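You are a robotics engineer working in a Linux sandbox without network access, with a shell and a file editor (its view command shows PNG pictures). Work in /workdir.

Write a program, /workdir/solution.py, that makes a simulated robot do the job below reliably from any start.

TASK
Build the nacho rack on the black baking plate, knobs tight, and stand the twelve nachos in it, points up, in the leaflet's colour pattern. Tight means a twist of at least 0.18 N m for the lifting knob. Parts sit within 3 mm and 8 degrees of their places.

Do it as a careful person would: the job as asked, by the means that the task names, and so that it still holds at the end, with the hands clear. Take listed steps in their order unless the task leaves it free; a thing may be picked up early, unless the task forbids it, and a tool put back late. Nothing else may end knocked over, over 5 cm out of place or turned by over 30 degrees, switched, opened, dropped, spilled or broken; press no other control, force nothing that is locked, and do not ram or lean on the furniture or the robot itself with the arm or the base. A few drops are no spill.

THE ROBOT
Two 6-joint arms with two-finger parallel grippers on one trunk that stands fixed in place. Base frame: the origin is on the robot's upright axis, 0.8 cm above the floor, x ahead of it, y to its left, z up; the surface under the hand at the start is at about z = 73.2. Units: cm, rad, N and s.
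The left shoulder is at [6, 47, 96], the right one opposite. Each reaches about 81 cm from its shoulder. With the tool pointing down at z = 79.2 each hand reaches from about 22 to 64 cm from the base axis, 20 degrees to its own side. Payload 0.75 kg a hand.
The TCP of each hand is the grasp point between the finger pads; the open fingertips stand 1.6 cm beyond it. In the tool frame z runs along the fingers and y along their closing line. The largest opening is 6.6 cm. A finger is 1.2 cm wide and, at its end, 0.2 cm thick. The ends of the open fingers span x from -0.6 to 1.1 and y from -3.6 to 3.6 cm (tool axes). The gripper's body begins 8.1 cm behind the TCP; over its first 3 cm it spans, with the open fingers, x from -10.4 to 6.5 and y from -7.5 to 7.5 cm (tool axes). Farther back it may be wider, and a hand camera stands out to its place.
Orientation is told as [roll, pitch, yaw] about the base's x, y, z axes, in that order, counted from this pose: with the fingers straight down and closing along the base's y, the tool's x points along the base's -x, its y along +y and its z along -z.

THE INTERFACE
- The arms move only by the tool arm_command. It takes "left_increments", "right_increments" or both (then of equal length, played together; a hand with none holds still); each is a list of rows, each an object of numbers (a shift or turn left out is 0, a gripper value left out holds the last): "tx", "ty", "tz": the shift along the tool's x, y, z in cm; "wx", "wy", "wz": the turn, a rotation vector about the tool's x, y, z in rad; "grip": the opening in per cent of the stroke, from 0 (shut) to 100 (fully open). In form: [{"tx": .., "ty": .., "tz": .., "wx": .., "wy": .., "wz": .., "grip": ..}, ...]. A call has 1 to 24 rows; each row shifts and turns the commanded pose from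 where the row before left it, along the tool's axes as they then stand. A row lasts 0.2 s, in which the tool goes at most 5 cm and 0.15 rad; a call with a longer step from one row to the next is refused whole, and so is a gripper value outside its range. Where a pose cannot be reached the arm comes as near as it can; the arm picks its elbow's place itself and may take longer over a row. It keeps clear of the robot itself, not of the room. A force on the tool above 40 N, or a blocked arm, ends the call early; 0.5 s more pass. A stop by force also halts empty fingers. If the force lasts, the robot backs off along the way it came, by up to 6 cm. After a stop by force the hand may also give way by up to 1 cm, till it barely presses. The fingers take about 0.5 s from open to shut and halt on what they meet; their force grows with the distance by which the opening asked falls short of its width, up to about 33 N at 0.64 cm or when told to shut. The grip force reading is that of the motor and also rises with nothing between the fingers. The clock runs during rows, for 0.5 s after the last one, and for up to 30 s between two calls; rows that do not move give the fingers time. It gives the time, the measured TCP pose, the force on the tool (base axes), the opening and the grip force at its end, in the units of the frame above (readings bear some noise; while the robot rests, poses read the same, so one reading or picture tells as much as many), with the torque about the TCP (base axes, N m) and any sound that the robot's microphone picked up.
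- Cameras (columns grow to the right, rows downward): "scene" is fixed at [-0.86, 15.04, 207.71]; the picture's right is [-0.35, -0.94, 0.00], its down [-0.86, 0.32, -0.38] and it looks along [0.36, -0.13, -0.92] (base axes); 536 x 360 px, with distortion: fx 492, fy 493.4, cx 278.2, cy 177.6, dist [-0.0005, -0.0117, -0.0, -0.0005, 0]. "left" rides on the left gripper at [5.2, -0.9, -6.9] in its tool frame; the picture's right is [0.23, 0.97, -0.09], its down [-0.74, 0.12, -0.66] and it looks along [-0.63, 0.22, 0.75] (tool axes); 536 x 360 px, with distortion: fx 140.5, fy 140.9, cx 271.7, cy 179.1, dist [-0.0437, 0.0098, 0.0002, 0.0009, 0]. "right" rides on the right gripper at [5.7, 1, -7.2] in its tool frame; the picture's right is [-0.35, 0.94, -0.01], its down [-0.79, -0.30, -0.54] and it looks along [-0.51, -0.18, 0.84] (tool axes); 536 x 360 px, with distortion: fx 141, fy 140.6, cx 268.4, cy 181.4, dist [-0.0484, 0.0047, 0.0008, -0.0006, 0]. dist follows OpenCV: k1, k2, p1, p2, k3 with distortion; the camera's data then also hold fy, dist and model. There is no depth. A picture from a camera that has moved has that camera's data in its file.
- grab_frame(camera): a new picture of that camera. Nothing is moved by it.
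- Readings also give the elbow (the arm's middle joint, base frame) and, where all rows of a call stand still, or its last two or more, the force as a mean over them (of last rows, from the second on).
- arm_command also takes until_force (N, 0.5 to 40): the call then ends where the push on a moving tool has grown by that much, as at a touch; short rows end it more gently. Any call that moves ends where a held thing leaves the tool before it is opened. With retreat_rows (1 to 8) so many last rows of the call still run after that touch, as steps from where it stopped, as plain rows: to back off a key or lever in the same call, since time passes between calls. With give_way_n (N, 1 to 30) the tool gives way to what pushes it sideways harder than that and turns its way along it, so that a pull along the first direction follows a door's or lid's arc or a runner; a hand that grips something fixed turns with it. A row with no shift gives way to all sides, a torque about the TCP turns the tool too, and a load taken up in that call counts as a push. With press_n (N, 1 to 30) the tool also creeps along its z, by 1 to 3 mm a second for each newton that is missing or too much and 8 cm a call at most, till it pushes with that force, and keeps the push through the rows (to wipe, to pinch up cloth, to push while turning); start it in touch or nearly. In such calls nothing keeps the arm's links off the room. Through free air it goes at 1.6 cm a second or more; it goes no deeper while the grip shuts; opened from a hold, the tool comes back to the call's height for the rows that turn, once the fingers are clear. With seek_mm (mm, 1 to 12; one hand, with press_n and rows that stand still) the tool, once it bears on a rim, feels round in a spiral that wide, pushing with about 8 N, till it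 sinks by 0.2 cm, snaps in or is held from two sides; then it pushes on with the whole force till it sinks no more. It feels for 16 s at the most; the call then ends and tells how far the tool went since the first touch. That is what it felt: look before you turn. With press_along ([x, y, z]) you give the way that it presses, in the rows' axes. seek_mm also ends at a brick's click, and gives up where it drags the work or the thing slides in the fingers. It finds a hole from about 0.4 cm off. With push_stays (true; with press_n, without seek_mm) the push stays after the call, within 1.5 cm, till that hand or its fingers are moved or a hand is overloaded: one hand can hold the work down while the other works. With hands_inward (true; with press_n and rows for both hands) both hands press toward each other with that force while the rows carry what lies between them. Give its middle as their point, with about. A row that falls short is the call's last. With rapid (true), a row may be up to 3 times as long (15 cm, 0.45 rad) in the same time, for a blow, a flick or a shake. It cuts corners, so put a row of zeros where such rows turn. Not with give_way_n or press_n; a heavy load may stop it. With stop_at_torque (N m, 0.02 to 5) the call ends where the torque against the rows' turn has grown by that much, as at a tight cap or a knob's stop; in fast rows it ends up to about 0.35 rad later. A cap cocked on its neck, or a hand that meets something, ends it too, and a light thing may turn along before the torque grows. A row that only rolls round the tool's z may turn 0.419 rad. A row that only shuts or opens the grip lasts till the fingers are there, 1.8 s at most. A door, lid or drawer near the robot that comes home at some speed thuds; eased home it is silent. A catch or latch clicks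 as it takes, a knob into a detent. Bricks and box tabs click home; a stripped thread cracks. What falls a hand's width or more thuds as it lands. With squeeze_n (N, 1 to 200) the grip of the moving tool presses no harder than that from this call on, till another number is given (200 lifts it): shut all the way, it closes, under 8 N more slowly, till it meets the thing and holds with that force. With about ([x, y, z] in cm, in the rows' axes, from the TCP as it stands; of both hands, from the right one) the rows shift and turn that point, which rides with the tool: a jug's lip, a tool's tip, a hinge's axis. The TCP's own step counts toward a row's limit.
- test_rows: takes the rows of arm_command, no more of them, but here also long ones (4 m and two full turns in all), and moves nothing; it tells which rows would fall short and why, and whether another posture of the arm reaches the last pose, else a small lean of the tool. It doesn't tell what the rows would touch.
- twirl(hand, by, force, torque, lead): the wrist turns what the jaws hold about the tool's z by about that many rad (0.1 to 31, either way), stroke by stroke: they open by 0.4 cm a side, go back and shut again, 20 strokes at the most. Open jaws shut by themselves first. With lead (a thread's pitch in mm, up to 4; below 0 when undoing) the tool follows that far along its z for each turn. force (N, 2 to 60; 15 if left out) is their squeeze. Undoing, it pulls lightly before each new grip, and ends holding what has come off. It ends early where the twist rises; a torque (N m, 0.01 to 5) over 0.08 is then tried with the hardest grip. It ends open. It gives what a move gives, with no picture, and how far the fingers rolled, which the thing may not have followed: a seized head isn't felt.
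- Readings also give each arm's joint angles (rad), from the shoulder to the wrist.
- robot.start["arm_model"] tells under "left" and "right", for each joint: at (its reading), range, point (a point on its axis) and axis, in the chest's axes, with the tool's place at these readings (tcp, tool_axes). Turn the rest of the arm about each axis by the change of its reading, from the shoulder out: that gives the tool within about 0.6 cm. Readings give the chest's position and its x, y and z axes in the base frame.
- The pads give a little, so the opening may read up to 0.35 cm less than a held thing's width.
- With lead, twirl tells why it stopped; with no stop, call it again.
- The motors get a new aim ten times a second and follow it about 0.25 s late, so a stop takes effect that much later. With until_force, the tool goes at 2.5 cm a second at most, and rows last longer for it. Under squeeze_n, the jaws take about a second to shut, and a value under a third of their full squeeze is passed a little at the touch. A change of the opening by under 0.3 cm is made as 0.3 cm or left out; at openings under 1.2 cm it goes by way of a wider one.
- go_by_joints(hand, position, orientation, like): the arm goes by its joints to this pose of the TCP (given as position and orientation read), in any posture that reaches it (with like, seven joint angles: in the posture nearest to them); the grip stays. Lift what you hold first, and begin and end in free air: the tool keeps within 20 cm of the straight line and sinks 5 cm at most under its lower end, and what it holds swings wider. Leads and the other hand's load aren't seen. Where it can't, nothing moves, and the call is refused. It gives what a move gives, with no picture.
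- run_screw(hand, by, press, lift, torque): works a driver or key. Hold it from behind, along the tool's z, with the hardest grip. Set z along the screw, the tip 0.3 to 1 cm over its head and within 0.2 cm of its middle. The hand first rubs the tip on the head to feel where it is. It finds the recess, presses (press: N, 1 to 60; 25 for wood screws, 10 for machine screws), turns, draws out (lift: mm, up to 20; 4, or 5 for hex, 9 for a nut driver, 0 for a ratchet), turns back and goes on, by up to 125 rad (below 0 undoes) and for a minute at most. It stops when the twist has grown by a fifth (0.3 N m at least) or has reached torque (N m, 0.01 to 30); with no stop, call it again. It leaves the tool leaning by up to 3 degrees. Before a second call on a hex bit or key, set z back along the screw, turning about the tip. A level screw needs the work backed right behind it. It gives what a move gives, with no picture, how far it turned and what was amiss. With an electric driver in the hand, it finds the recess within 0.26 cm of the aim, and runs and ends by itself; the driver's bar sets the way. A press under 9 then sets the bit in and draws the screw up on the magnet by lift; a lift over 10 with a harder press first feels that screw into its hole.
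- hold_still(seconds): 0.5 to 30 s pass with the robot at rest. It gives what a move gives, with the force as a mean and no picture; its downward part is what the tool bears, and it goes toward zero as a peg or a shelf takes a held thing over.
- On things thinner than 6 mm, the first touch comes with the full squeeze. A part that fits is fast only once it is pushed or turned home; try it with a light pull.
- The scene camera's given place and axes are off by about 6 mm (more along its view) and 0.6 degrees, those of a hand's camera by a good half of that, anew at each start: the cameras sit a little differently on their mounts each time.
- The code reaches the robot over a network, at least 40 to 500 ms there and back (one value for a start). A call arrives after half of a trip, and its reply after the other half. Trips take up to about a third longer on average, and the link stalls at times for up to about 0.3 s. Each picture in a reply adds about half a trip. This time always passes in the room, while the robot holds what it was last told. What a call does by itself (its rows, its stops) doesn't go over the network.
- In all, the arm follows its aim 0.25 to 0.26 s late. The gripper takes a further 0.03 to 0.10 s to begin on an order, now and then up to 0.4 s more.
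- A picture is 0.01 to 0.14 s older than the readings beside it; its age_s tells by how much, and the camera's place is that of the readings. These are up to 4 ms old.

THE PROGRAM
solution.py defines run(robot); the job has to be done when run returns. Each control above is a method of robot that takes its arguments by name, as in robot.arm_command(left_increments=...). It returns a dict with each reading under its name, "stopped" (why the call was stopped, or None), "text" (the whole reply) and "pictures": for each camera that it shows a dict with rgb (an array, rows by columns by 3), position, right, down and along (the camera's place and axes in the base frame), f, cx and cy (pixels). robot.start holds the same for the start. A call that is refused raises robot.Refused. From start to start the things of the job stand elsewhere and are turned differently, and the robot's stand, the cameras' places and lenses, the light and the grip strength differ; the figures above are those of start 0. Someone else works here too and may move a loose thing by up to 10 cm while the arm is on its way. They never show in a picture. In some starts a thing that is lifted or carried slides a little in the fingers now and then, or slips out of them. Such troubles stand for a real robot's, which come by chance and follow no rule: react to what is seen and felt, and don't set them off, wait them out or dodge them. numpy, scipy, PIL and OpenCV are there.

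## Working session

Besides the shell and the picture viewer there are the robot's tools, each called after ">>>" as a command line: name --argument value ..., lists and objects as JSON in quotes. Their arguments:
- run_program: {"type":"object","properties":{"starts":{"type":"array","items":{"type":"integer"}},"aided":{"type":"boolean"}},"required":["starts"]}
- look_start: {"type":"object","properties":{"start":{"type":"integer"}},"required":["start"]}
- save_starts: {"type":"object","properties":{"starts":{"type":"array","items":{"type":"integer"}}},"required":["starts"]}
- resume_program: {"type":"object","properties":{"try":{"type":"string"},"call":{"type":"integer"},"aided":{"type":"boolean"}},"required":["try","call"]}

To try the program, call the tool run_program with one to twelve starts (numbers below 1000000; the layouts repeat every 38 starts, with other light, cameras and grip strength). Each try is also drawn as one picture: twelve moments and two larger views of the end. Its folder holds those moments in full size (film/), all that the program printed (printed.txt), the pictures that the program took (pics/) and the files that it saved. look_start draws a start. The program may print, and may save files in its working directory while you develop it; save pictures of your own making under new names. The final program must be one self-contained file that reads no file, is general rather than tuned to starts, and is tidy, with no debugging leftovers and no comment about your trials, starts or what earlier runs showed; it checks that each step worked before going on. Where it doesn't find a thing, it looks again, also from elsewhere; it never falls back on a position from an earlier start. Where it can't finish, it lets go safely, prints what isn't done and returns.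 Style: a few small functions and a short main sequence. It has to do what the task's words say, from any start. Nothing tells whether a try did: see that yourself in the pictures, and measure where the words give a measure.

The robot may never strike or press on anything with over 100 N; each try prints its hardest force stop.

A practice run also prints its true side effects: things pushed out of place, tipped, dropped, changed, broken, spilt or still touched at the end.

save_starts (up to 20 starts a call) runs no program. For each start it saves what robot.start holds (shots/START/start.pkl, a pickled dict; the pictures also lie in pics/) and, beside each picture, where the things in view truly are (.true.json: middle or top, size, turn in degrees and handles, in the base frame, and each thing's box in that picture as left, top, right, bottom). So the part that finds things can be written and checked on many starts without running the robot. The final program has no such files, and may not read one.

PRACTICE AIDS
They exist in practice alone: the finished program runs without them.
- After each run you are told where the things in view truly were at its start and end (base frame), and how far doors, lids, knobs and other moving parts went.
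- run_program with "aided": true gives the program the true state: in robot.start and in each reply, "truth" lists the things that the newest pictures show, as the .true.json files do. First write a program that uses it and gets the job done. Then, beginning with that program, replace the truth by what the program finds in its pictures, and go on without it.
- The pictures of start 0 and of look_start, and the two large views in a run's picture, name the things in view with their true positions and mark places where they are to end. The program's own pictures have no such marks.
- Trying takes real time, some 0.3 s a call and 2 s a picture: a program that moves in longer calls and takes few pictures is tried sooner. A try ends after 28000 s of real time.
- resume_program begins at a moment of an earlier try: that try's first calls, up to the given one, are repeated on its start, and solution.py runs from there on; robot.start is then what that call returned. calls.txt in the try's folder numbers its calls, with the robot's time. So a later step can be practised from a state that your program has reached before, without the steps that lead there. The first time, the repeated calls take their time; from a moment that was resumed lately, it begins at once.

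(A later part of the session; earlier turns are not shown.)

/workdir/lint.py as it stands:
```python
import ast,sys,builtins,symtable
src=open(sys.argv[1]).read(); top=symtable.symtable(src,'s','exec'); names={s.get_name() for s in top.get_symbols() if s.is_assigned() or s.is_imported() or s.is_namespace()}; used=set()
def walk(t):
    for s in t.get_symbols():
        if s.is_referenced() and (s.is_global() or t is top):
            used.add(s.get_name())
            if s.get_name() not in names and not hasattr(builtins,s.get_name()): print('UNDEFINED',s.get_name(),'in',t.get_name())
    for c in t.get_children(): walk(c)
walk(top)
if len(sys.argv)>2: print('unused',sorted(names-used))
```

```bash
cd /workdir && wc -l src/*.py exp/*.py && cat build.sh
```

```text
    82 src/a_geometry.py
   156 src/b_shapes.py
   200 src/c_vision.py
   121 src/d_world.py
   161 src/e_arm.py
   113 src/f_scene.py
   129 src/g_find.py
    78 src/h_survey.py
   182 src/i_plan.py
   228 src/j_skills.py
   173 src/k_slide.py
    99 src/m_task.py
   137 exp/ba.py
    59 exp/base.py
    14 exp/cmp.py
    29 exp/dry.py
    17 exp/err.py
    27 exp/err2.py
    34 exp/fitfinger.py
    51 exp/fitparts.py
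    25 exp/fitshape.py
    14 exp/fric.py
     3 exp/mkstate.py
    32 exp/ov.py
     8 exp/plot.py
    25 exp/rect.py
    49 exp/replay.py
    42 exp/rp.py
    15 exp/sv.py
    28 exp/t_find.py
    14 exp/t_joint.py
    27 exp/t_track.py
    16 exp/tau.py
     5 exp/x_job.py
    29 exp/x_main.py
    31 exp/x_noise.py
    20 exp/x_res.py
     8 exp/x_spy.py
    14 exp/x_state.py
    24 exp/x_survey.py
    19 exp/x_test.py
  2538 total
#!/bin/bash
# usage: build.sh [extra file appended after the sources] ; OUT=file to write elsewhere
cd /workdir; cat src/[a-z]_*.py $@ > ${OUT:-solution.py}
python lint.py ${OUT:-solution.py} | grep -v "UNDEFINED trace"; true
```

```bash
cd /workdir && cat src/a_geometry.py src/b_shapes.py
```

```text
"""Builds the nacho rack on the baking plate and loads it as the leaflet shows.

Edge models of the parts are matched in every picture. One Kalman filter holds the poses of
the parts together with the errors of the arms and cameras, so looking also calibrates.
Lengths are in cm, angles in rad, and poses are 4 x 4 matrices in the base frame.
"""
import collections
import itertools
import operator

import cv2
import numpy as np
from numpy.linalg import inv, norm
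from scipy.optimize import linear_sum_assignment
from scipy.spatial import ConvexHull, cKDTree
from scipy.spatial.transform import Rotation

DEG = np.pi / 180


class Trouble(Exception):
    """A step did not work."""


# ---------------------------------------------------------------- poses

def shift(x=0.0, y=0.0, z=0.0):
    pose = np.eye(4)
    pose[:3, 3] = x, y, z
    return pose


def turn(x=0.0, y=0.0, z=0.0):
    pose = np.eye(4)
    pose[:3, :3] = cv2.Rodrigues(np.array([x, y, z], float))[0]
    return pose


def frame(step):
    return shift(*step[:3]) @ turn(*step[3:])


def step_of(pose):
    return np.r_[pose[:3, 3], Rotation.from_matrix(pose[:3, :3]).as_rotvec()]


def apply(pose, points):
    return np.asarray(points) @ pose[:3, :3].T + pose[:3, 3]


def adjoint(pose):
    """Carries a small step in the pose's own axes over to the frame that the pose is given in."""
    axes = pose[:3, :3]
    matrix = np.zeros((6, 6))
    matrix[:3, :3] = matrix[3:, 3:] = axes
    matrix[:3, 3:] = np.cross(pose[:3, 3], axes.T).T
    return matrix


def yaw_of(pose):
    return np.arctan2(pose[1, 0], pose[0, 0])


def downward(x, y, z, yaw=0.0, pitch=0.0):
    """A pose of the tool with its fingers down. At yaw 0 its camera is on the side of -x; pitch lowers the camera."""
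    return shift(x, y, z) @ turn(z=yaw * DEG) @ turn(y=(180 - pitch) * DEG)


def off_line(point, a, b):
    """The distance of a point from the stretch between a and b."""
    return norm(a + (b - a) * np.clip((point - a) @ (b - a) / ((b - a) @ (b - a) + 1e-9), 0, 1) - point)


def grid(*axes):
    return np.array(list(itertools.product(*axes)), float)


def spread(xy, z, tilt, yaw):
    """Standard deviations of a pose, from cm and degrees."""
    return np.array([xy, xy, z, tilt * DEG, tilt * DEG, yaw * DEG])


# ---------------------------------------------------------------- the parts, at nominal size

def box(half_x, half_y, low, high):
    return grid((-half_x, half_x), (-half_y, half_y), (low, high))


def oblong(x, y, half_x, half_y, z):
    return np.array([[x + i * half_x, y + j * half_y, z] for i, j in ((1, 1), (-1, 1), (-1, -1), (1, -1))])


def circle(x, radius, z, count=10):
    angle = np.arange(count) * 2 * np.pi / count
    radius = radius / np.cos(np.pi / count)
    return np.c_[x + radius * np.cos(angle), radius * np.sin(angle), np.full(count, z)]


def edge(a, b, face, other, room, step):
    """Rows of point, outward way, the face's normal, the next face's normal and the room to the next edge."""
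    count = max(1, round(norm(b - a) / step))
    out = np.cross(b - a, face) / norm(b - a)
    return [np.r_[a + (b - a) * (i + 0.5) / count, out, face, other, room] for i in range(count)]


def rim(corners, room, step, up=(0, 0, 1)):
    """The edges round an upper face, or round an opening in it where the corners run clockwise."""
    rows = []
    for a, b in zip(corners, np.roll(corners, -1, 0)):
        rows += edge(a, b, up, np.negative(up), room, min(step, max(norm(b - a) / 3, 0.3)))
    return rows


def outline(corners, room, step):
    """The edges of a convex body, each of which counts where it lies on the silhouette."""
    hull, rows = ConvexHull(corners), []
    for simplex, plane, neighbours in zip(hull.simplices, hull.equations, hull.neighbors):
        for k, other in enumerate(hull.equations[neighbours]):
            if plane[:3] @ other[:3] < 0.9999:
                a, b = corners[np.delete(simplex, k)]
                if np.cross(b - a, plane[:3]) @ (corners[simplex[k]] - a) > 0:
                    a, b = b, a
                rows += edge(a, b, plane[:3], other[:3], room, step)
    return rows


def surface(corners, step):
    """Points all over a convex body, about a step apart."""
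    points = []
    for a, b, c in corners[ConvexHull(corners).simplices]:
        shares = grid(*[np.linspace(0, 1, int(2 * norm(side) / step) + 2) for side in (b - a, c - a)])
        points.append(a + shares[shares.sum(1) < 1.001] @ [b - a, c - a])
    points = np.vstack([corners, *points])
    return np.vstack([corners, points[np.unique(np.round(points / step), axis=0, return_index=True)[1]]])


class Shape:
    """Convex bodies, edges to match, and the colour weights whose sum drops outward across an edge."""

    def __init__(self, name, bodies, edges=(), tint=(0, 0, 0), scales=True):
        self.name, self.bodies, self.scales = name, bodies, scales
        self.surface = np.vstack([surface(body, 0.3 if scales else 0.6) for body in bodies])
        self.edges = np.array([np.r_[row, tint] for row in edges])
        self.planes = [np.unique(ConvexHull(body).equations.round(6), axis=0) for body in bodies]
        self.skins = [np.vstack([body, np.unique(np.array(outline(body, 1, 0.6))[:, :3].round(3), axis=0)])
                      for body in bodies]
        self.corners = np.vstack(bodies)
        self.middle = (self.corners.min(0) + self.corners.max(0)) / 2
        self.radius = norm(self.corners - self.middle, axis=1).max()

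    def distance(self, points):
        """How far points lie outside the bodies, at least; below zero inside."""
        return np.min([(points @ planes[:, :3].T + planes[:, 3]).max(-1) for planes in self.planes], axis=0)


END, ROWS, COLUMNS = 9.9, (5.7, 1.9, -1.9, -5.7), (-5.9, 0.0, 5.9)
PLATE_TOP, RAIL_TOP, BAR_TOP, KNOB_TOP, NACHO_TOP = 0.7, 1.6, 0.8, 2.8, 4.4
SHORT_PIN_TOP, LONG_PIN_TOP, STUD_TOP, SLOT_DEPTH = 1.75, 3.0, 4.3, 0.9
BOARD_SLOTS = [shift(x, y, 0.5) for x, y in grid((-3.6, 3.6), (-4, 0, 4))]


def plate_shape():
    body = np.vstack([box(11.5, 7.8, 0.32, 0.62), box(11.3, 7.6, 0.03, 0.73)])
    posts = [box(0.3, 0.3, PLATE_TOP, top) + (x, y, 0)
             for x in (-END, END) for y, top in ((ROWS[0], LONG_PIN_TOP), (0, STUD_TOP), (ROWS[3], LONG_PIN_TOP))]
    return Shape("plate", [body] + posts, outline(body, 3, 0.6), (0.6, -1.6, 0.5))


def strip_shape(name, half, top, holes, slots, tint):
    body = box(half, 0.9, 0, top)
    edges = rim(oblong(0, 0, half, 0.9, top), 0.6, 0.6)
    for x, radius in holes:
        edges += rim(circle(x, radius, top)[::-1], radius, 1)
    for x in slots:
        edges += rim(oblong(x, 0, 2.7, 0.31, top)[::-1], 0.3, 0.9)
    return Shape(name, [body], edges, tint)


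def knob_shape():
    head = np.vstack([circle(0, radius, z, 16) for radius, z in ((1.26, 1.6), (1.26, 2.62), (1.08, KNOB_TOP))])
    stem = np.vstack([circle(0, 0.645, z, 12) for z in (0, 1.6)])
    return Shape("knob", [head, stem], outline(head, 1, 0.3) + outline(stem, 1, 0.3), (0.45, -1, 0))


def board_shape():
    body = box(7.5, 6, 0, 1.5)
    return Shape("board", [body], rim(oblong(0, 0, 7.5, 6, 1.5), 2, 0.6), (1, -0.4, -0.3))


def nacho_shape(name, tint):
    body = np.vstack([box(half, 0.11, z, z) for half, z in ((2.43, 0), (2.53, 0.17), (0.1, NACHO_TOP))])[::2]
    return Shape(name, [body], outline(body, 1, 0.2), tint)


def finger_shape(side):
    tip, middle, knuckle, root = (grid(x, side * np.array(y), [z]) for x, y, z in (
        ((-0.15, 0.83), (0, 0.17), 1.53), ((-1.24, 1.44), (0.3, 1.52), -1.5),
        ((-2.6, 3.3), (0.4, 2.9), -4.4), ((-3.7, 3.3), (0.5, 4.0), -8.1)))
    end = np.vstack([tip, middle])
    edges = [row for row in outline(end, 1, 0.15) if row[2] > -1.45]
    return Shape("finger", [end, np.vstack([middle, knuckle, root])], edges, (0, -1, 0), scales=False)


PLATE, KNOB, BOARD = plate_shape(), knob_shape(), board_shape()
RAIL = strip_shape("rail", 10.8, RAIL_TOP, ((-END, 0.29), (END, 0.29)), COLUMNS, (0.5, -0.1, 0.3))
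BAR = strip_shape("bar", 6.8, BAR_TOP, ((ROWS[3], 0.29), (0, 0.34), (ROWS[0], 0.29)), (), (0.6, -0.5, 0.6))
NACHOS = (nacho_shape("red nacho", (0.45, -1, 0)), nacho_shape("green nacho", (-0.5, 0.9, -1.1)),
          nacho_shape("yellow nacho", (-0.35, 1, -1.3)))
# In the hand and in the rack, nachos are seen against white, grey and black.
TINTS_ON_GREY = dict(zip(NACHOS, ((1, -0.9, 0), (0, 0.9, -1), (0.5, 0.45, -1))))
FINGERS = {side: finger_shape(side) for side in (1, -1)}
PALM = Shape("palm", [box(3.4, 6, -20, -8.1)], scales=False)
HAND_ROOM = np.vstack([surface(body, 0.9) for body in (
    box(4.2, 8.3, -20, -7.5), box(9, 3.3, -12, -7.4) - (2, 0, 0), box(2, 3, -12, -5.8) + (5.5, 0, 0))])

# The middle and the width of each colour, as the logarithms of red / green, blue / green and brightness.
TABLE_COLOUR = (-0.23, -0.22, 0), (0.06, 0.07, 0.7)
RACK_COLOUR = (-0.1, -0.1, -0.1), (0.09, 0.11, 1.0)
COLOURS = {
    PLATE: ((-0.11, -0.08, -0.6), (0.1, 0.12, 0.38)),
    BOARD: ((0.11, -0.43, 0.08), (0.14, 0.2, 0.45)),
    RAIL: ((-0.1, -0.13, 0.38), (0.1, 0.12, 0.35)),
    BAR: ((-0.11, -0.09, 0.3), (0.095, 0.11, 0.55)),
    KNOB: ((0.78, -0.3, 0.15), (0.3, 0.4, 0.5)),
    NACHOS[0]: ((0.6, -0.1, -0.35), (0.27, 0.28, 0.5)),
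    NACHOS[1]: ((-0.23, -0.69, -0.35), (0.13, 0.25, 0.6)),
    NACHOS[2]: ((0.08, -0.74, -0.1), (0.12, 0.17, 0.6)),
}
# The same for what stands in a board's slot, taken against the board's own colour.
SLOT_COLOURS = {
    NACHOS[0]: ((0.51, 0.4, -0.56), (0.1, 0.14, 0.2)),
    NACHOS[1]: ((-0.33, -0.22, -0.61), (0.06, 0.08, 0.2)),
    NACHOS[2]: ((-0.02, -0.21, -0.32), (0.07, 0.08, 0.2)),
    None: ((-0.03, 0.03, 0.02), (0.05, 0.06, 0.15)),
}
COUNTS = dict(zip(COLOURS, (1, 2, 4, 2, 2, 4, 4, 4)))
```

```bash
cd /workdir && cat src/c_vision.py src/d_world.py
```

```text
# ---------------------------------------------------------------- pictures

def camera_pose(picture):
    pose = shift(*picture["position"])
    u, _, v = np.linalg.svd(np.stack([picture["right"], picture["down"], picture["along"]], 1))
    pose[:3, :3] = u @ v
    return pose


class View:
    """A picture of a hand's camera, with the stance of its arm and the matches made in it."""

    def __init__(self, arm, picture):
        self.arm, self.picture, self.matches = arm, picture, {}
        self.rgb = cv2.GaussianBlur(np.float32(picture["rgb"]), (0, 0), 0.6)
        self.size = np.array(self.rgb.shape[1::-1])
        self.pose = camera_pose(picture)
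        self.stance = self.pose @ inv(arm.mount), arm.width

    def enter(self):
        """Puts the arm as it stood for this picture."""
        self.arm.stand(*self.stance)
        self.pose = self.arm.camera.pose

    def project(self, points):
        """Pixels of points in the camera's frame; those outside the lens' field go far off."""
        lens = self.picture
        k1, k2, p1, p2, k3 = lens["dist"]
        depth = np.maximum(points[..., 2], 1e-3)
        x, y = points[..., 0] / depth, points[..., 1] / depth
        r = x * x + y * y
        gain = 1 + r * (k1 + r * (k2 + r * k3))
        u = lens["f"] * (x * gain + 2 * p1 * x * y + p2 * (r + 2 * x * x)) + lens["cx"]
        v = lens["fy"] * (y * gain + p1 * (r + 2 * y * y) + 2 * p2 * x * y) + lens["cy"]
        sound = (r < 6) & (1 + r * (3 * k1 + r * (5 * k2 + 7 * r * k3)) > 0.3)
        return np.where(sound[..., None], np.stack([u, v], -1), -1000.0)

    def pixels(self, points):
        return self.project(apply(inv(self.pose), points))

    def cover(self, nodes, above=0):
        """A mask of the pixels that the nodes' bodies cover, as far as they are above a height."""
        mask = np.zeros(self.size[::-1], np.uint8)
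        for node in nodes:
            for skin in node.shape.skins:
                points = apply(node.pose, skin * node.size)
                pixels = self.pixels(points[points[:, 2] > above])
                pixels = np.int32(pixels[pixels[:, 0] > -1000] + 0.5)
                if len(pixels):
                    cv2.fillConvexPoly(mask, cv2.convexHull(pixels), 1)
        return cv2.dilate(mask, np.ones((3, 3)))

    def shows(self, pixels, cover):
        u, v = np.moveaxis(np.int32(pixels + 0.5).clip(0, self.size - 1), -1, 0)
        return self.within(pixels) & (cover[v, u] == 0)

    def within(self, pixels, border=3):
        return ((pixels >= border) & (pixels < self.size - 1 - border)).all(-1)

    def sample(self, pixels):
        colours = cv2.remap(self.rgb, np.float32(pixels), None, cv2.INTER_LINEAR, borderMode=cv2.BORDER_REPLICATE)
        return colours * self.arm.gain

    def hues(self, pixels):
        red, green, blue = np.moveaxis(np.log(self.sample(pixels) + 0.03), -1, 0)
        return red - green, blue - green, np.maximum(np.maximum(red, green), blue)


def likeness(hues, colour):
    return 1 / (1 + sum(((value - mean) / width) ** 2 for value, mean, width in zip(hues, *colour)) ** 3)


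def crossed(planes, eye, points):
    """Which of the lines from the eye to the points pass through a convex body."""
    start = planes[:, :3] @ eye + planes[:, 3]
    rate = (points - eye) @ planes[:, :3].T
    at = -start / np.where(abs(rate) < 1e-9, 1e-9, rate)
    enter = np.where(rate <= -1e-9, at, 0).max(1)
    leave = np.where(rate > -1e-9, at, 1).min(1)
    return np.maximum(enter, 0) < np.minimum(leave, 1)


class Match:
    """Fits a shape's edges to a view, near a pose and within that pose's covariance.

    The result is a step in the shape's own axes, followed by a change of scale.
    """
    ACROSS = np.arange(-3.5, 3.6, 0.5)
    STIFF = np.diag((1, 1, 1, 1e6, 1e6, 1e6, 1e6))

    def __init__(self, view, node, covariance, hidden):
        self.view, self.edges, self.start, self.scale, self.hidden = view, node.edges, node.pose, node.size, hidden
        self.step, self.bloom, self.quality, self.count, self.doubt = np.zeros(7), 0.0, 0.0, 0, 0.0
        self.covariance = covariance + 1e-10 * np.eye(7)
        self.prior = inv(self.covariance)
        if self.choose_edges():
            self.search(1.0)
            self.search(0.25)
        for width in (1.2, 0.7, 0.45):
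            if (width < 1 or self.choose_edges()) and self.count:
                self.refine(width)

    @property
    def pose(self):
        return self.start @ frame(self.step[:6])

    @property
    def sound(self):
        """The wider the search was, the more it takes to trust its result."""
        quality, share = (np.interp(self.doubt, (1, 8), bounds) for bounds in ((0.45, 0.75), (0.1, 0.4)))
        return self.quality > quality and (self.share > share or self.count > 60)

    def evidence(self, covariance):
        """The log likelihood of the edges found, had the pose this covariance."""
        widened = np.eye(7) + self.information @ covariance
        return (self.pull @ covariance @ np.linalg.solve(widened, self.pull) - np.linalg.slogdet(widened)[1]) / 2

    def choose_edges(self):
        rows = self.edges
        sight = (inv(self.pose) @ self.view.pose)[:3, 3] - rows[:, :3] * self.scale
        self.rows = rows[((sight * rows[:, 6:9]).sum(1) > 0) & ((sight * rows[:, 9:12]).sum(1) < 0)]
        pixels, _, _, room = self.lay_out()
        inside = self.view.within(pixels)
        self.rows = self.rows[inside & (room > 1.2)]
        self.rows = self.rows[~self.hidden(apply(self.pose, self.rows[:, :3] * self.scale))]
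        self.share = len(self.rows) / max(1, (~inside | (room > 1.2)).sum())
        self.count = len(self.rows) if len(self.rows) >= 8 else 0
        return self.count

    def lay_out(self):
        """The edges' pixels, their outward normals, how a step moves them and their room in pixels."""
        rows, size, project = self.rows, self.scale + self.step[6], self.view.project
        seen = inv(self.view.pose) @ self.pose
        points = apply(seen, rows[:, :3] * size)
        pixels = project(points)
        rate = (project(points[:, None] + 1e-3 * seen[:3, :3].T) - pixels[:, None]) * 1e3
        along = np.einsum("nij,ni->nj", rate, np.cross(rows[:, 6:9], rows[:, 3:6]))
        normal = along[:, ::-1] * (-1, 1) / (norm(along, axis=1)[:, None] + 1e-9)
        slope = np.einsum("nij,nj->ni", rate, normal)
        moves = np.c_[slope, np.cross(rows[:, :3] * size, slope), (rows[:, :3] * slope).sum(1)]
        is_rim = (rows[:, 6:9] * rows[:, 9:12]).sum(1) < -0.999
        room = rows[:, 12] * np.where(is_rim, abs((slope * rows[:, 3:6]).sum(1)), norm(slope, axis=1))
        return pixels, normal, moves, room

    def drops(self, pixels, normal, across):
        """How much the shape's colour falls off at distances across each edge."""
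        line = pixels[:, None] + across[:, None] * normal[:, None]
        side = (normal[:, ::-1] * (-1, 1))[:, None]
        level = np.einsum("nij,nj->ni", sum(self.view.sample(line + k * side) for k in (-1, 0, 1)), self.rows[:, 13:]) / 3
        return -np.gradient(level, across, axis=1)

    def search(self, share):
        """Looks through a wide uncertainty with ever narrower clouds of trial steps."""
        pixels, normal, moves, _ = self.lay_out()
        cloud = self.covariance * share ** 2
        doubt = np.percentile(np.sqrt(((moves @ cloud) * moves).sum(1)), 90)
        self.doubt = max(self.doubt, doubt)
        if doubt < 0.8:
            return
        span = int(min(3 * doubt + 4, 70))
        score = np.tanh(self.drops(pixels, normal, np.arange(-span, span + 1.0)) / 0.1).clip(0) ** 2
        chance, mean, weight = np.random.default_rng(0), np.zeros(7), self.worth(moves)
        starts = np.arange(len(score)) * score.shape[1]
        for blur in np.geomspace(max(doubt / 4, 1.0), 0.8, 4 if doubt < 3 else 9):
            soft = cv2.GaussianBlur(score, (2 * int(3 * blur) + 1, 1), blur).ravel() * np.sqrt(blur)
            steps = mean + chance.standard_normal((500, 7)) @ np.linalg.cholesky(cloud).T
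            at = np.int32(steps @ moves.T + span + 0.5).clip(0, 2 * span)
            whole = steps + self.step
            worth = 60 * soft[starts + at] @ weight - 0.5 * ((whole @ self.prior) * whole).sum(1)
            best = steps[np.argsort(-worth)[:40]]
            mean, cloud = best[:10].mean(0), 0.8 * np.cov(best.T) + 0.2 * cloud
        self.step += mean

    def worth(self, moves):
        """Weights that favour the few edges which alone fix a direction, such as a rail's ends."""
        leverage = ((moves @ inv(moves.T @ moves + self.STIFF)) * moves).sum(1) ** 0.6
        return leverage / leverage.sum()

    def refine(self, width):
        pixels, normal, moves, _ = self.lay_out()
        drop = self.drops(pixels, normal, self.ACROSS)
        before, here, after = drop[:, :-2], drop[:, 1:-1], drop[:, 2:]
        peaks = here * (here >= before) * (here > after) * np.exp(-0.5 * (self.ACROSS[1:-1] / (2.5 * width)) ** 2)
        at = np.arange(len(drop)), peaks.argmax(1)
        bend = np.maximum(2 * here[at] - before[at] - after[at], 1e-6)
        offset = self.ACROSS[1:-1][at[1]] + 0.25 * (after[at] - before[at]) / bend
        clear = ((here[at] * (peaks[at] > 0) - 0.025) / 0.035).clip(0, 1)
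        aim = offset + moves @ self.step
        for _ in range(3):
            weight = clear / (1 + ((aim - moves @ self.step - self.bloom) / width) ** 2) ** 2
            weight = weight / (0.3 ** 2 * (1 + weight.sum() / 40))
            common = weight / (weight.sum() + 1 / 0.25 ** 2)
            lever = (moves - common @ moves).T * weight
            self.information, self.pull = lever @ moves, lever @ aim
            self.step = np.linalg.solve(self.information + self.prior, self.pull)
            self.bloom = np.clip(common @ (aim - moves @ self.step), -0.5, 0.7)
        self.fits = clear * (abs(aim - moves @ self.step - self.bloom) < 0.8)
        self.quality = self.fits @ self.worth(moves)


# ---------------------------------------------------------------- the filter

class Node:
    """A frame whose place on its parent is estimated, with or without a shape. `fitted` marks a part in its seat."""

    def __init__(self, world, parent, local, doubt, shape=None):
        self.world, self.shape, self.joint = world, shape, np.eye(4)
        self.span = slice(6 * len(world.nodes), 6 * len(world.nodes) + 6)
        self.put(parent, local, doubt)

    @property
    def pose(self):
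        return (self.parent.pose if self.parent else np.eye(4)) @ self.joint @ self.local

    @property
    def size(self):
        return self.world.scale if self.shape.scales else 1.0

    @property
    def middle(self):
        return apply(self.pose, self.shape.middle * self.size)

    @property
    def points(self):
        return apply(self.pose, self.shape.surface * self.size)

    @property
    def edges(self):
        """Its own edges and those of the rack's parts that are fitted on it."""
        rows = [self.shape.edges.copy()]
        if self.shape in NACHOS and self.parent.shape in (PALM, PLATE):
            rows[0][:, 13:] = TINTS_ON_GREY[self.shape]
        for part in self.parts:
            if part.fitted and part.shape not in NACHOS:
                rows.append(part.shape.edges.copy())
                rows[-1][:, :12] = (part.shape.edges[:, :12].reshape(-1, 3) @ part.local[:3, :3].T).reshape(-1, 12)
                rows[-1][:, :3] += part.local[:3, 3] / self.size
        return np.vstack(rows)

    @property
    def parts(self):
        return [node for node in self.world.nodes if node.parent is self]

    @property
    def held(self):
        return self.parent.shape is PALM

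    @property
    def found(self):
        return self.shape not in COLOURS or self.parent is not None and self.parent.found

    def distance(self, points):
        return self.shape.distance(apply(inv(self.pose), points) / self.size) * self.size

    def lever(self, at):
        """How the filter's state moves this frame, as a step of the pose `at` fixed to it."""
        rows = self.parent.lever(at) if self.parent else np.zeros((6, len(self.world.covariance)))
        rows[:, self.span] = adjoint(inv(at) @ self.pose)
        return rows

    def put(self, parent, local, doubt):
        """Forgets where the frame was, and sets it on a parent."""
        self.parent, self.local, self.fitted = parent, local, False
        self.fade(np.zeros(6), doubt)

    def fit(self, parent, local):
        self.put(parent, local, np.zeros(6))
        self.fitted = True

    def lose(self):
        self.put(None, np.eye(4), np.zeros(6))

    def fade(self, kept, doubt):
        """Keeps a share of each error and adds a fresh doubt."""
        covariance = self.world.covariance
        covariance[self.span] *= np.asarray(kept)[:, None]
        covariance[:, self.span] *= kept
        self.loosen(np.diag(np.square(doubt)))

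    def loosen(self, covariance):
        self.world.covariance[self.span, self.span] += covariance


class Filter:
    """The joint estimate of all frames, with the parts' common scale as its last entry."""
    ROOM = 47

    def __init__(self):
        self.nodes, self.scale = [], 1.0
        self.covariance = np.diag(np.r_[np.zeros(6 * self.ROOM), 0.05 ** 2])

    def add(self, parent, local, doubt, shape=None):
        self.nodes.append(Node(self, parent, local, doubt, shape))
        return self.nodes[-1]

    def save(self):
        return self.scale, self.covariance.copy(), {node: node.local for node in self.nodes}

    def restore(self, saved):
        self.scale, self.covariance, places = saved
        for node, local in places.items():
            node.local = local

    def relation(self, node, other):
        """How the state moves a node against another and changes its size, and the covariance of both."""
        pose = node.pose
        rows = np.vstack([node.lever(pose) - other.lever(pose), np.zeros(len(self.covariance))])
        rows[6, -1] = node.shape.scales
        return rows, rows @ self.covariance @ rows.T

    def update(self, rows, information, pull):
        cross = self.covariance @ rows.T
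        gain = cross @ inv(np.eye(len(rows)) + information @ rows @ cross)
        self.covariance -= gain @ information @ cross.T
        self.covariance += (self.covariance.T - self.covariance) / 2
        change = gain @ pull
        self.scale += change[-1]
        for node in self.nodes:
            node.local = node.local @ frame(change[node.span])
```

```bash
cd /workdir && cat src/e_arm.py src/f_scene.py
```

```text
# ---------------------------------------------------------------- the arms

UPPER_ARM, FOREARM, WRIST = (5.955, 0, 30), 30, 19.97
PLATFORM = 17.1, 84.8  # The arms keep clear of their platform, out to this x and up to this z.
BACKLASH, SAG = np.array([2, 14, 6, 3, 3, 3]) / 1000, np.array([0, 10, 0, 0, 0, 0]) / 1000
JOINT_AXES, RELUCTANCE = (5, 4, 4, 5, 4, 5), (100, 50, 200, 100, 70, 70)
LEAST_TURN = np.array([1, 1.5, 3, 2, 2, 2]) / 1000
WOBBLE = spread(0.04, 0.04, 0.12, 0.12)


class Arm:
    """An arm's chain of frames, each with its estimated error, and its last readings."""

    def __init__(self, world, name, start):
        self.world, self.name, self.side = world, name, 1 if name == "left" else -1
        self.shoulder = np.array([6, 47 * self.side, 96.0])
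        self.reading = self.command = self.told_pose(start)
        self.mount = inv(self.reading) @ camera_pose(start["pictures"][name])
        self.gain = np.float32(1)
        self.links = [world.add(None, shift(*self.shoulder), (0.6, 0.3, 0.3, 0.001, 0.001, 0.001))]
        for axis, doubt in zip(JOINT_AXES, (0.6, 0.6, 0.6, 1.5, 1.5, 3)):
            self.links.append(world.add(self.links[-1], np.eye(4), np.eye(6)[axis] * doubt * DEG))
        self.tool = world.add(self.links[-1], np.eye(4), WOBBLE, PALM)
        self.tool.joint = shift(z=WRIST)
        self.camera = world.add(self.tool, self.mount, spread(0.3, 0.3, 0.4, 0.4))
        self.fingers = [world.add(self.tool, np.eye(4), (0, 0.02, 0, 0, 0, 0), FINGERS[side]) for side in (1, -1)]
        self.read(start)

    def told_pose(self, reply):
        pose = shift(*reply[self.name + "_position"])
        pose[:3, :3] = Rotation.from_euler("xyz", reply[self.name + "_orientation"]).as_matrix() * (-1, 1, -1)
        return pose

    def read(self, reply):
        self.force, self.moment = (np.array(reply[self.name + key]) for key in ("_ft_force", "_moment"))
        self.squeezing = reply[self.name + "_gripper_force"] > 5
        self.stand(self.told_pose(reply), reply[self.name + "_width"])

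    def stand(self, reading, width):
        """Sets the chain to a reading. The tool's own small error is renewed the more, the farther it has moved."""
        kept = np.exp(-norm(step_of(inv(self.reading) @ reading) / (40, 40, 40, 2, 2, 2)))
        self.tool.local = frame(step_of(self.tool.local) * kept)
        self.tool.fade(np.full(6, kept), WOBBLE * np.sqrt(1 - kept ** 2))
        self.reading, self.width = reading, width
        for link, joint in zip(self.links[1:], self.joint_frames(self.angles(reading))):
            link.joint = joint
        for finger, side in zip(self.fingers, (1, -1)):
            finger.joint = shift(y=side * width / 2)

    @staticmethod
    def joint_frames(q):
        return (turn(z=q[0]), turn(y=q[1]), shift(*UPPER_ARM) @ turn(y=q[2]),
                shift(z=FOREARM) @ turn(z=q[3]), turn(y=q[4]), turn(z=q[5]))

    def pose_of(self, angles):
        return np.linalg.multi_dot([shift(*self.shoulder), *self.joint_frames(angles), shift(z=WRIST)])

    def wrist(self, pose):
        return pose[:3, 3] - WRIST * pose[:3, 2] - self.shoulder

    def angles(self, pose):
        """The joint angles that give a pose, or that stretch toward it."""
        x, y, z = wrist = self.wrist(pose)
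        upper, crook = norm(UPPER_ARM), np.arctan2(UPPER_ARM[0], UPPER_ARM[2])
        far = min(norm(wrist), upper + FOREARM - 0.05)
        rise = np.arccos((upper ** 2 + far ** 2 - FOREARM ** 2) / (2 * upper * far))
        bend = np.arccos((far ** 2 - upper ** 2 - FOREARM ** 2) / (2 * upper * FOREARM))
        q = np.arctan2(y, x), np.arctan2(np.hypot(x, y), z) - rise - crook, bend + crook
        m = (turn(z=q[0]) @ turn(y=q[1] + q[2])).T @ pose
        return np.r_[q, np.arctan2(m[1, 2], m[0, 2]), np.arccos(m[2, 2]), np.arctan2(m[2, 1], -m[2, 0])]

    def angles_for(self, pose):
        """The joint readings at which the tool truly has a pose."""
        angles = self.angles(pose)
        for _ in range(3):
            chain = [joint @ link.local for joint, link in zip(self.joint_frames(angles), self.links[1:])]
            true = np.linalg.multi_dot([self.links[0].pose, *chain, self.tool.joint @ self.tool.local])
            angles = self.angles(self.pose_of(angles) @ inv(true) @ pose)
        return angles

    @property
    def load(self):
        return next((thing for thing in self.world.things if thing.parent is self.tool), None)

    @property
    def rolled(self):
        return self.angles(self.reading)[5]

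    @property
    def slack(self):
        """How far each joint's command is ahead of the joint."""
        return self.angles(self.command) + SAG - self.angles(self.reading)

    def line(self, start, end, pace):
        """Poses on the straight way between two postures, with the wrist turning as its joints allow."""
        a, b = self.pose_of(start)[:3, 3], self.pose_of(end)[:3, 3]
        for count in itertools.count(int(norm(b - a) / pace) + 1):
            poses = [self.pose_of(angles) for angles in np.linspace(start, end, count + 1)]
            for pose, point in zip(poses, np.linspace(a, b, count + 1)):
                pose[:3, 3] = point
            if all(norm(step_of(inv(p) @ q)[3:]) < 0.145 for p, q in zip(poses, poses[1:])):
                return poses[1:]

    def rows(self, path):
        steps = [step_of(inv(a) @ b) for a, b in zip([self.command] + path, path)]
        self.command = path[-1]
        return [dict(zip(("tx", "ty", "tz", "wx", "wy", "wz"), step.round(6).tolist())) for step in steps]

    def route(self, poses, pace):
        """The commands that take the tool through true poses, with each joint's backlash taken up first."""
        stops = [self.angles(self.reading)] + [self.angles_for(pose) for pose in poses]
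        slack, path = self.slack.clip(-BACKLASH, BACKLASH), []
        for start, end in zip(stops, stops[1:]):
            slack = np.where(abs(end - start) > 0.0005, np.sign(end - start) * BACKLASH, slack)
            path += self.line(self.angles((path or [self.command])[-1]), start + slack - SAG, 4)
            path += self.line(start + slack - SAG, end + slack - SAG, pace)
        return path + path[-1:]

    def anchor(self, before):
        """Joints that have turned freely have their backlash taken up, which tells where the command now stands."""
        after = self.angles(self.reading)
        slack = np.where(abs(after - before) > 0.0035, np.sign(after - before), self.slack).clip(-BACKLASH, BACKLASH)
        self.command = self.pose_of(after + slack - SAG)

    def move(self, *poses, pace=4.0):
        before = self.angles_for(poses[-2]) if len(poses) > 1 else self.angles(self.reading)
        self.world.drive({self: self.route(poses, pace)})
        self.anchor(before)

    def ease(self):
        """Takes the command back to where the arm is, so that it presses on nothing."""
        end = self.angles(self.reading) + self.slack.clip(-BACKLASH / 2, BACKLASH / 2) - SAG
        self.world.drive({self: self.line(self.angles(self.command), end, 4)})

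    def send(self, rows, **options):
        return self.world.call(self.world.robot.arm_command, **{self.name + "_increments": rows}, **options)

    def roll(self, angle, step, ahead=0.0, rests=0, **options):
        """Turns the tool about its own axis, and tells whether that was stopped."""
        count = int(abs(angle) / step) + 1
        stopped = self.send([{"wz": float(angle / count), "tz": ahead / count}] * count + [{}] * rests, **options)["stopped"]
        self.command = self.reading if stopped else self.command @ shift(z=ahead) @ turn(z=angle)
        return stopped

    def nudge(self, at, step, sharpness):
        """Moves a frame that rides with the tool by a small step. The shoulder, which sticks most, only sinks."""
        rows = self.tool.lever(at)
        rates = np.stack([rows[:, link.span][:, axis] for link, axis in zip(self.links[1:], JOINT_AXES)], 1)
        system = np.vstack([rates * sharpness[:, None], np.diag(RELUCTANCE)])
        way = np.linalg.lstsq(system, np.r_[step * sharpness, np.zeros(6)], rcond=None)[0]
        way[1] = max(way[1], 0)
        way /= max(1, abs(way).max() / 0.1)
        sense = np.sign(way) * (abs(way) > LEAST_TURN)
        way += sense * np.maximum(0.6 * BACKLASH - sense * self.slack, 0)
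        start = self.angles(self.command)
        self.world.drive({self: self.line(start, start + way, 1.5)})

    def grip(self, width, **options):
        self.send([{"grip": float(np.clip(width / 0.066, 0, 100))}], **options)


# ---------------------------------------------------------------- what lies on the table

IN_SLOT = (0.1, 0.03, 0.02, 2 * DEG, 0.3 * DEG, 0.7 * DEG)
IN_HAND = (0.08, 0.03, 0.08, 1 * DEG, 1 * DEG, 0.7 * DEG)
PLAY_LYING = np.diag(spread(0.7, 0, 0, 6) ** 2)
PLAY_SEATED = np.diag(spread(0.2, 0.3, 5, 3) ** 2)
PLAY_HELD = np.diag(np.square((0.5, 0.04, 0.4, 1.5 * DEG, 8 * DEG, 0.7 * DEG)))


class World(Filter):
    """The arms and the things, kept up to date from pictures."""

    def __init__(self, robot):
        super().__init__()
        self.robot = robot
        self.table = self.add(None, shift(z=74), (0, 0, 0.8, 0, 0, 0))
        self.arms = [Arm(self, name, robot.start) for name in ("left", "right")]
        self.plate, *_ = [self.add(None, np.eye(4), np.zeros(6), shape) for shape in COUNTS for _ in range(COUNTS[shape])]
        self.hills, self.homes = np.zeros(CELLS.shape[:2], np.float32), {}

    def call(self, control, **arguments):
        reply = control(**arguments)
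        for arm in self.arms:
            arm.read(reply)
        return reply

    def drive(self, paths, **options):
        """Leads the arms' commands through lists of poses, all in the same time."""
        count = max(map(len, paths.values()))
        rows = {arm.name + "_increments": arm.rows([path[k * len(path) // count] for k in range(count)])
                for arm, path in paths.items()}
        for first in range(0, count, 24):
            part = {name: steps[first:first + 24] for name, steps in rows.items()}
            stopped = self.call(self.robot.arm_command, **part, **options)["stopped"]
            if stopped:
                for arm in paths:
                    arm.command = arm.reading
                raise Trouble(stopped)

    def shoot(self, arm):
        return View(arm, self.robot.grab_frame(camera=arm.name)["pictures"][arm.name])

    def look(self, arm, *keen):
        for thing in keen:
            thing.loosen(self.play(thing) / 1000)
        arm.tool.loosen(np.diag(WOBBLE ** 2) / 10)
        view = self.shoot(arm)
        self.see(view, keen=keen)
        return view

    @property
    def level(self):
        return self.table.pose[2, 3]

    def all(self, *shapes):
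        return [node for shape in shapes for node in self.nodes if node.shape is shape and node.found]

    def lost(self, *shapes):
        return [node for node in self.nodes if node.shape in shapes and not node.parent]

    @property
    def things(self):
        return self.all(*COLOURS)

    def sized(self, pose, scale=None):
        return shift(*pose[:3, 3] * ((scale or self.scale) - 1)) @ pose

    def play(self, thing):
        """The covariance of the ways in which a thing can come to shift."""
        if thing.held:
            carry = adjoint(inv(thing.local))
            return carry @ PLAY_HELD @ carry.T * thing.shape.scales
        return PLAY_LYING if thing.parent is self.table else PLAY_SEATED

    def see(self, view, things=None, keen=()):
        """Matches whatever has not yet been matched in a view; things in `keen` are sought more widely."""
        view.enter()
        fingers = view.arm.fingers if view.arm.width > 4 else []
        for node in fingers + (things or self.things):
            near = norm(node.middle - view.pose[:3, 3]) < min(50, 17 * node.shape.radius) and not node.fitted
            if near and not (node in view.matches and view.matches[node].sound):
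                view.matches[node] = self.track(view, node, node in keen)
                view.pose = view.arm.camera.pose

    def screen(self, view, node):
        """A function that tells which points of a node are hidden from a view."""
        eye, middle, bodies = view.pose[:3, 3], node.middle, []
        for other in self.nodes:
            if other.shape and other.found and off_line(other.middle, eye, middle) < other.shape.radius + node.shape.radius + 1:
                into = np.diag([1 / other.size] * 3 + [1]) @ inv(other.pose)
                own = other is node or other.fitted and other.parent is node
                bodies += [(into, planes + (0, 0, 0, 0.04 if own else -0.09)) for planes in other.shape.planes]

        def hidden(points, beyond=0.3):
            points = points + beyond * (eye - points) / norm(eye - points, axis=1)[:, None]
            return np.any([crossed(planes, apply(into, eye), apply(into, points)) for into, planes in bodies], axis=0)
        return hidden

    def track(self, view, node, keen):
        rows, sure = self.relation(node, view.arm.camera)
        play, hidden = np.pad(self.play(node), (0, 1)), self.screen(view, node)
        match = Match(view, node, 2 * sure + 0.01 * play, hidden)
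        if match.count and (keen or match.quality < 0.5):
            wide = Match(view, node, 2 * sure + play, hidden)
            if wide.quality > max(0.6, match.quality + 0.03) and wide.sound:
                match = wide
        if match.sound:
            if match.quality > 0.6 and match.evidence(sure + play) > match.evidence(sure) + 5:
                node.loosen(play[:6, :6])
            self.update(rows, match.information, match.pull)
        return match
```

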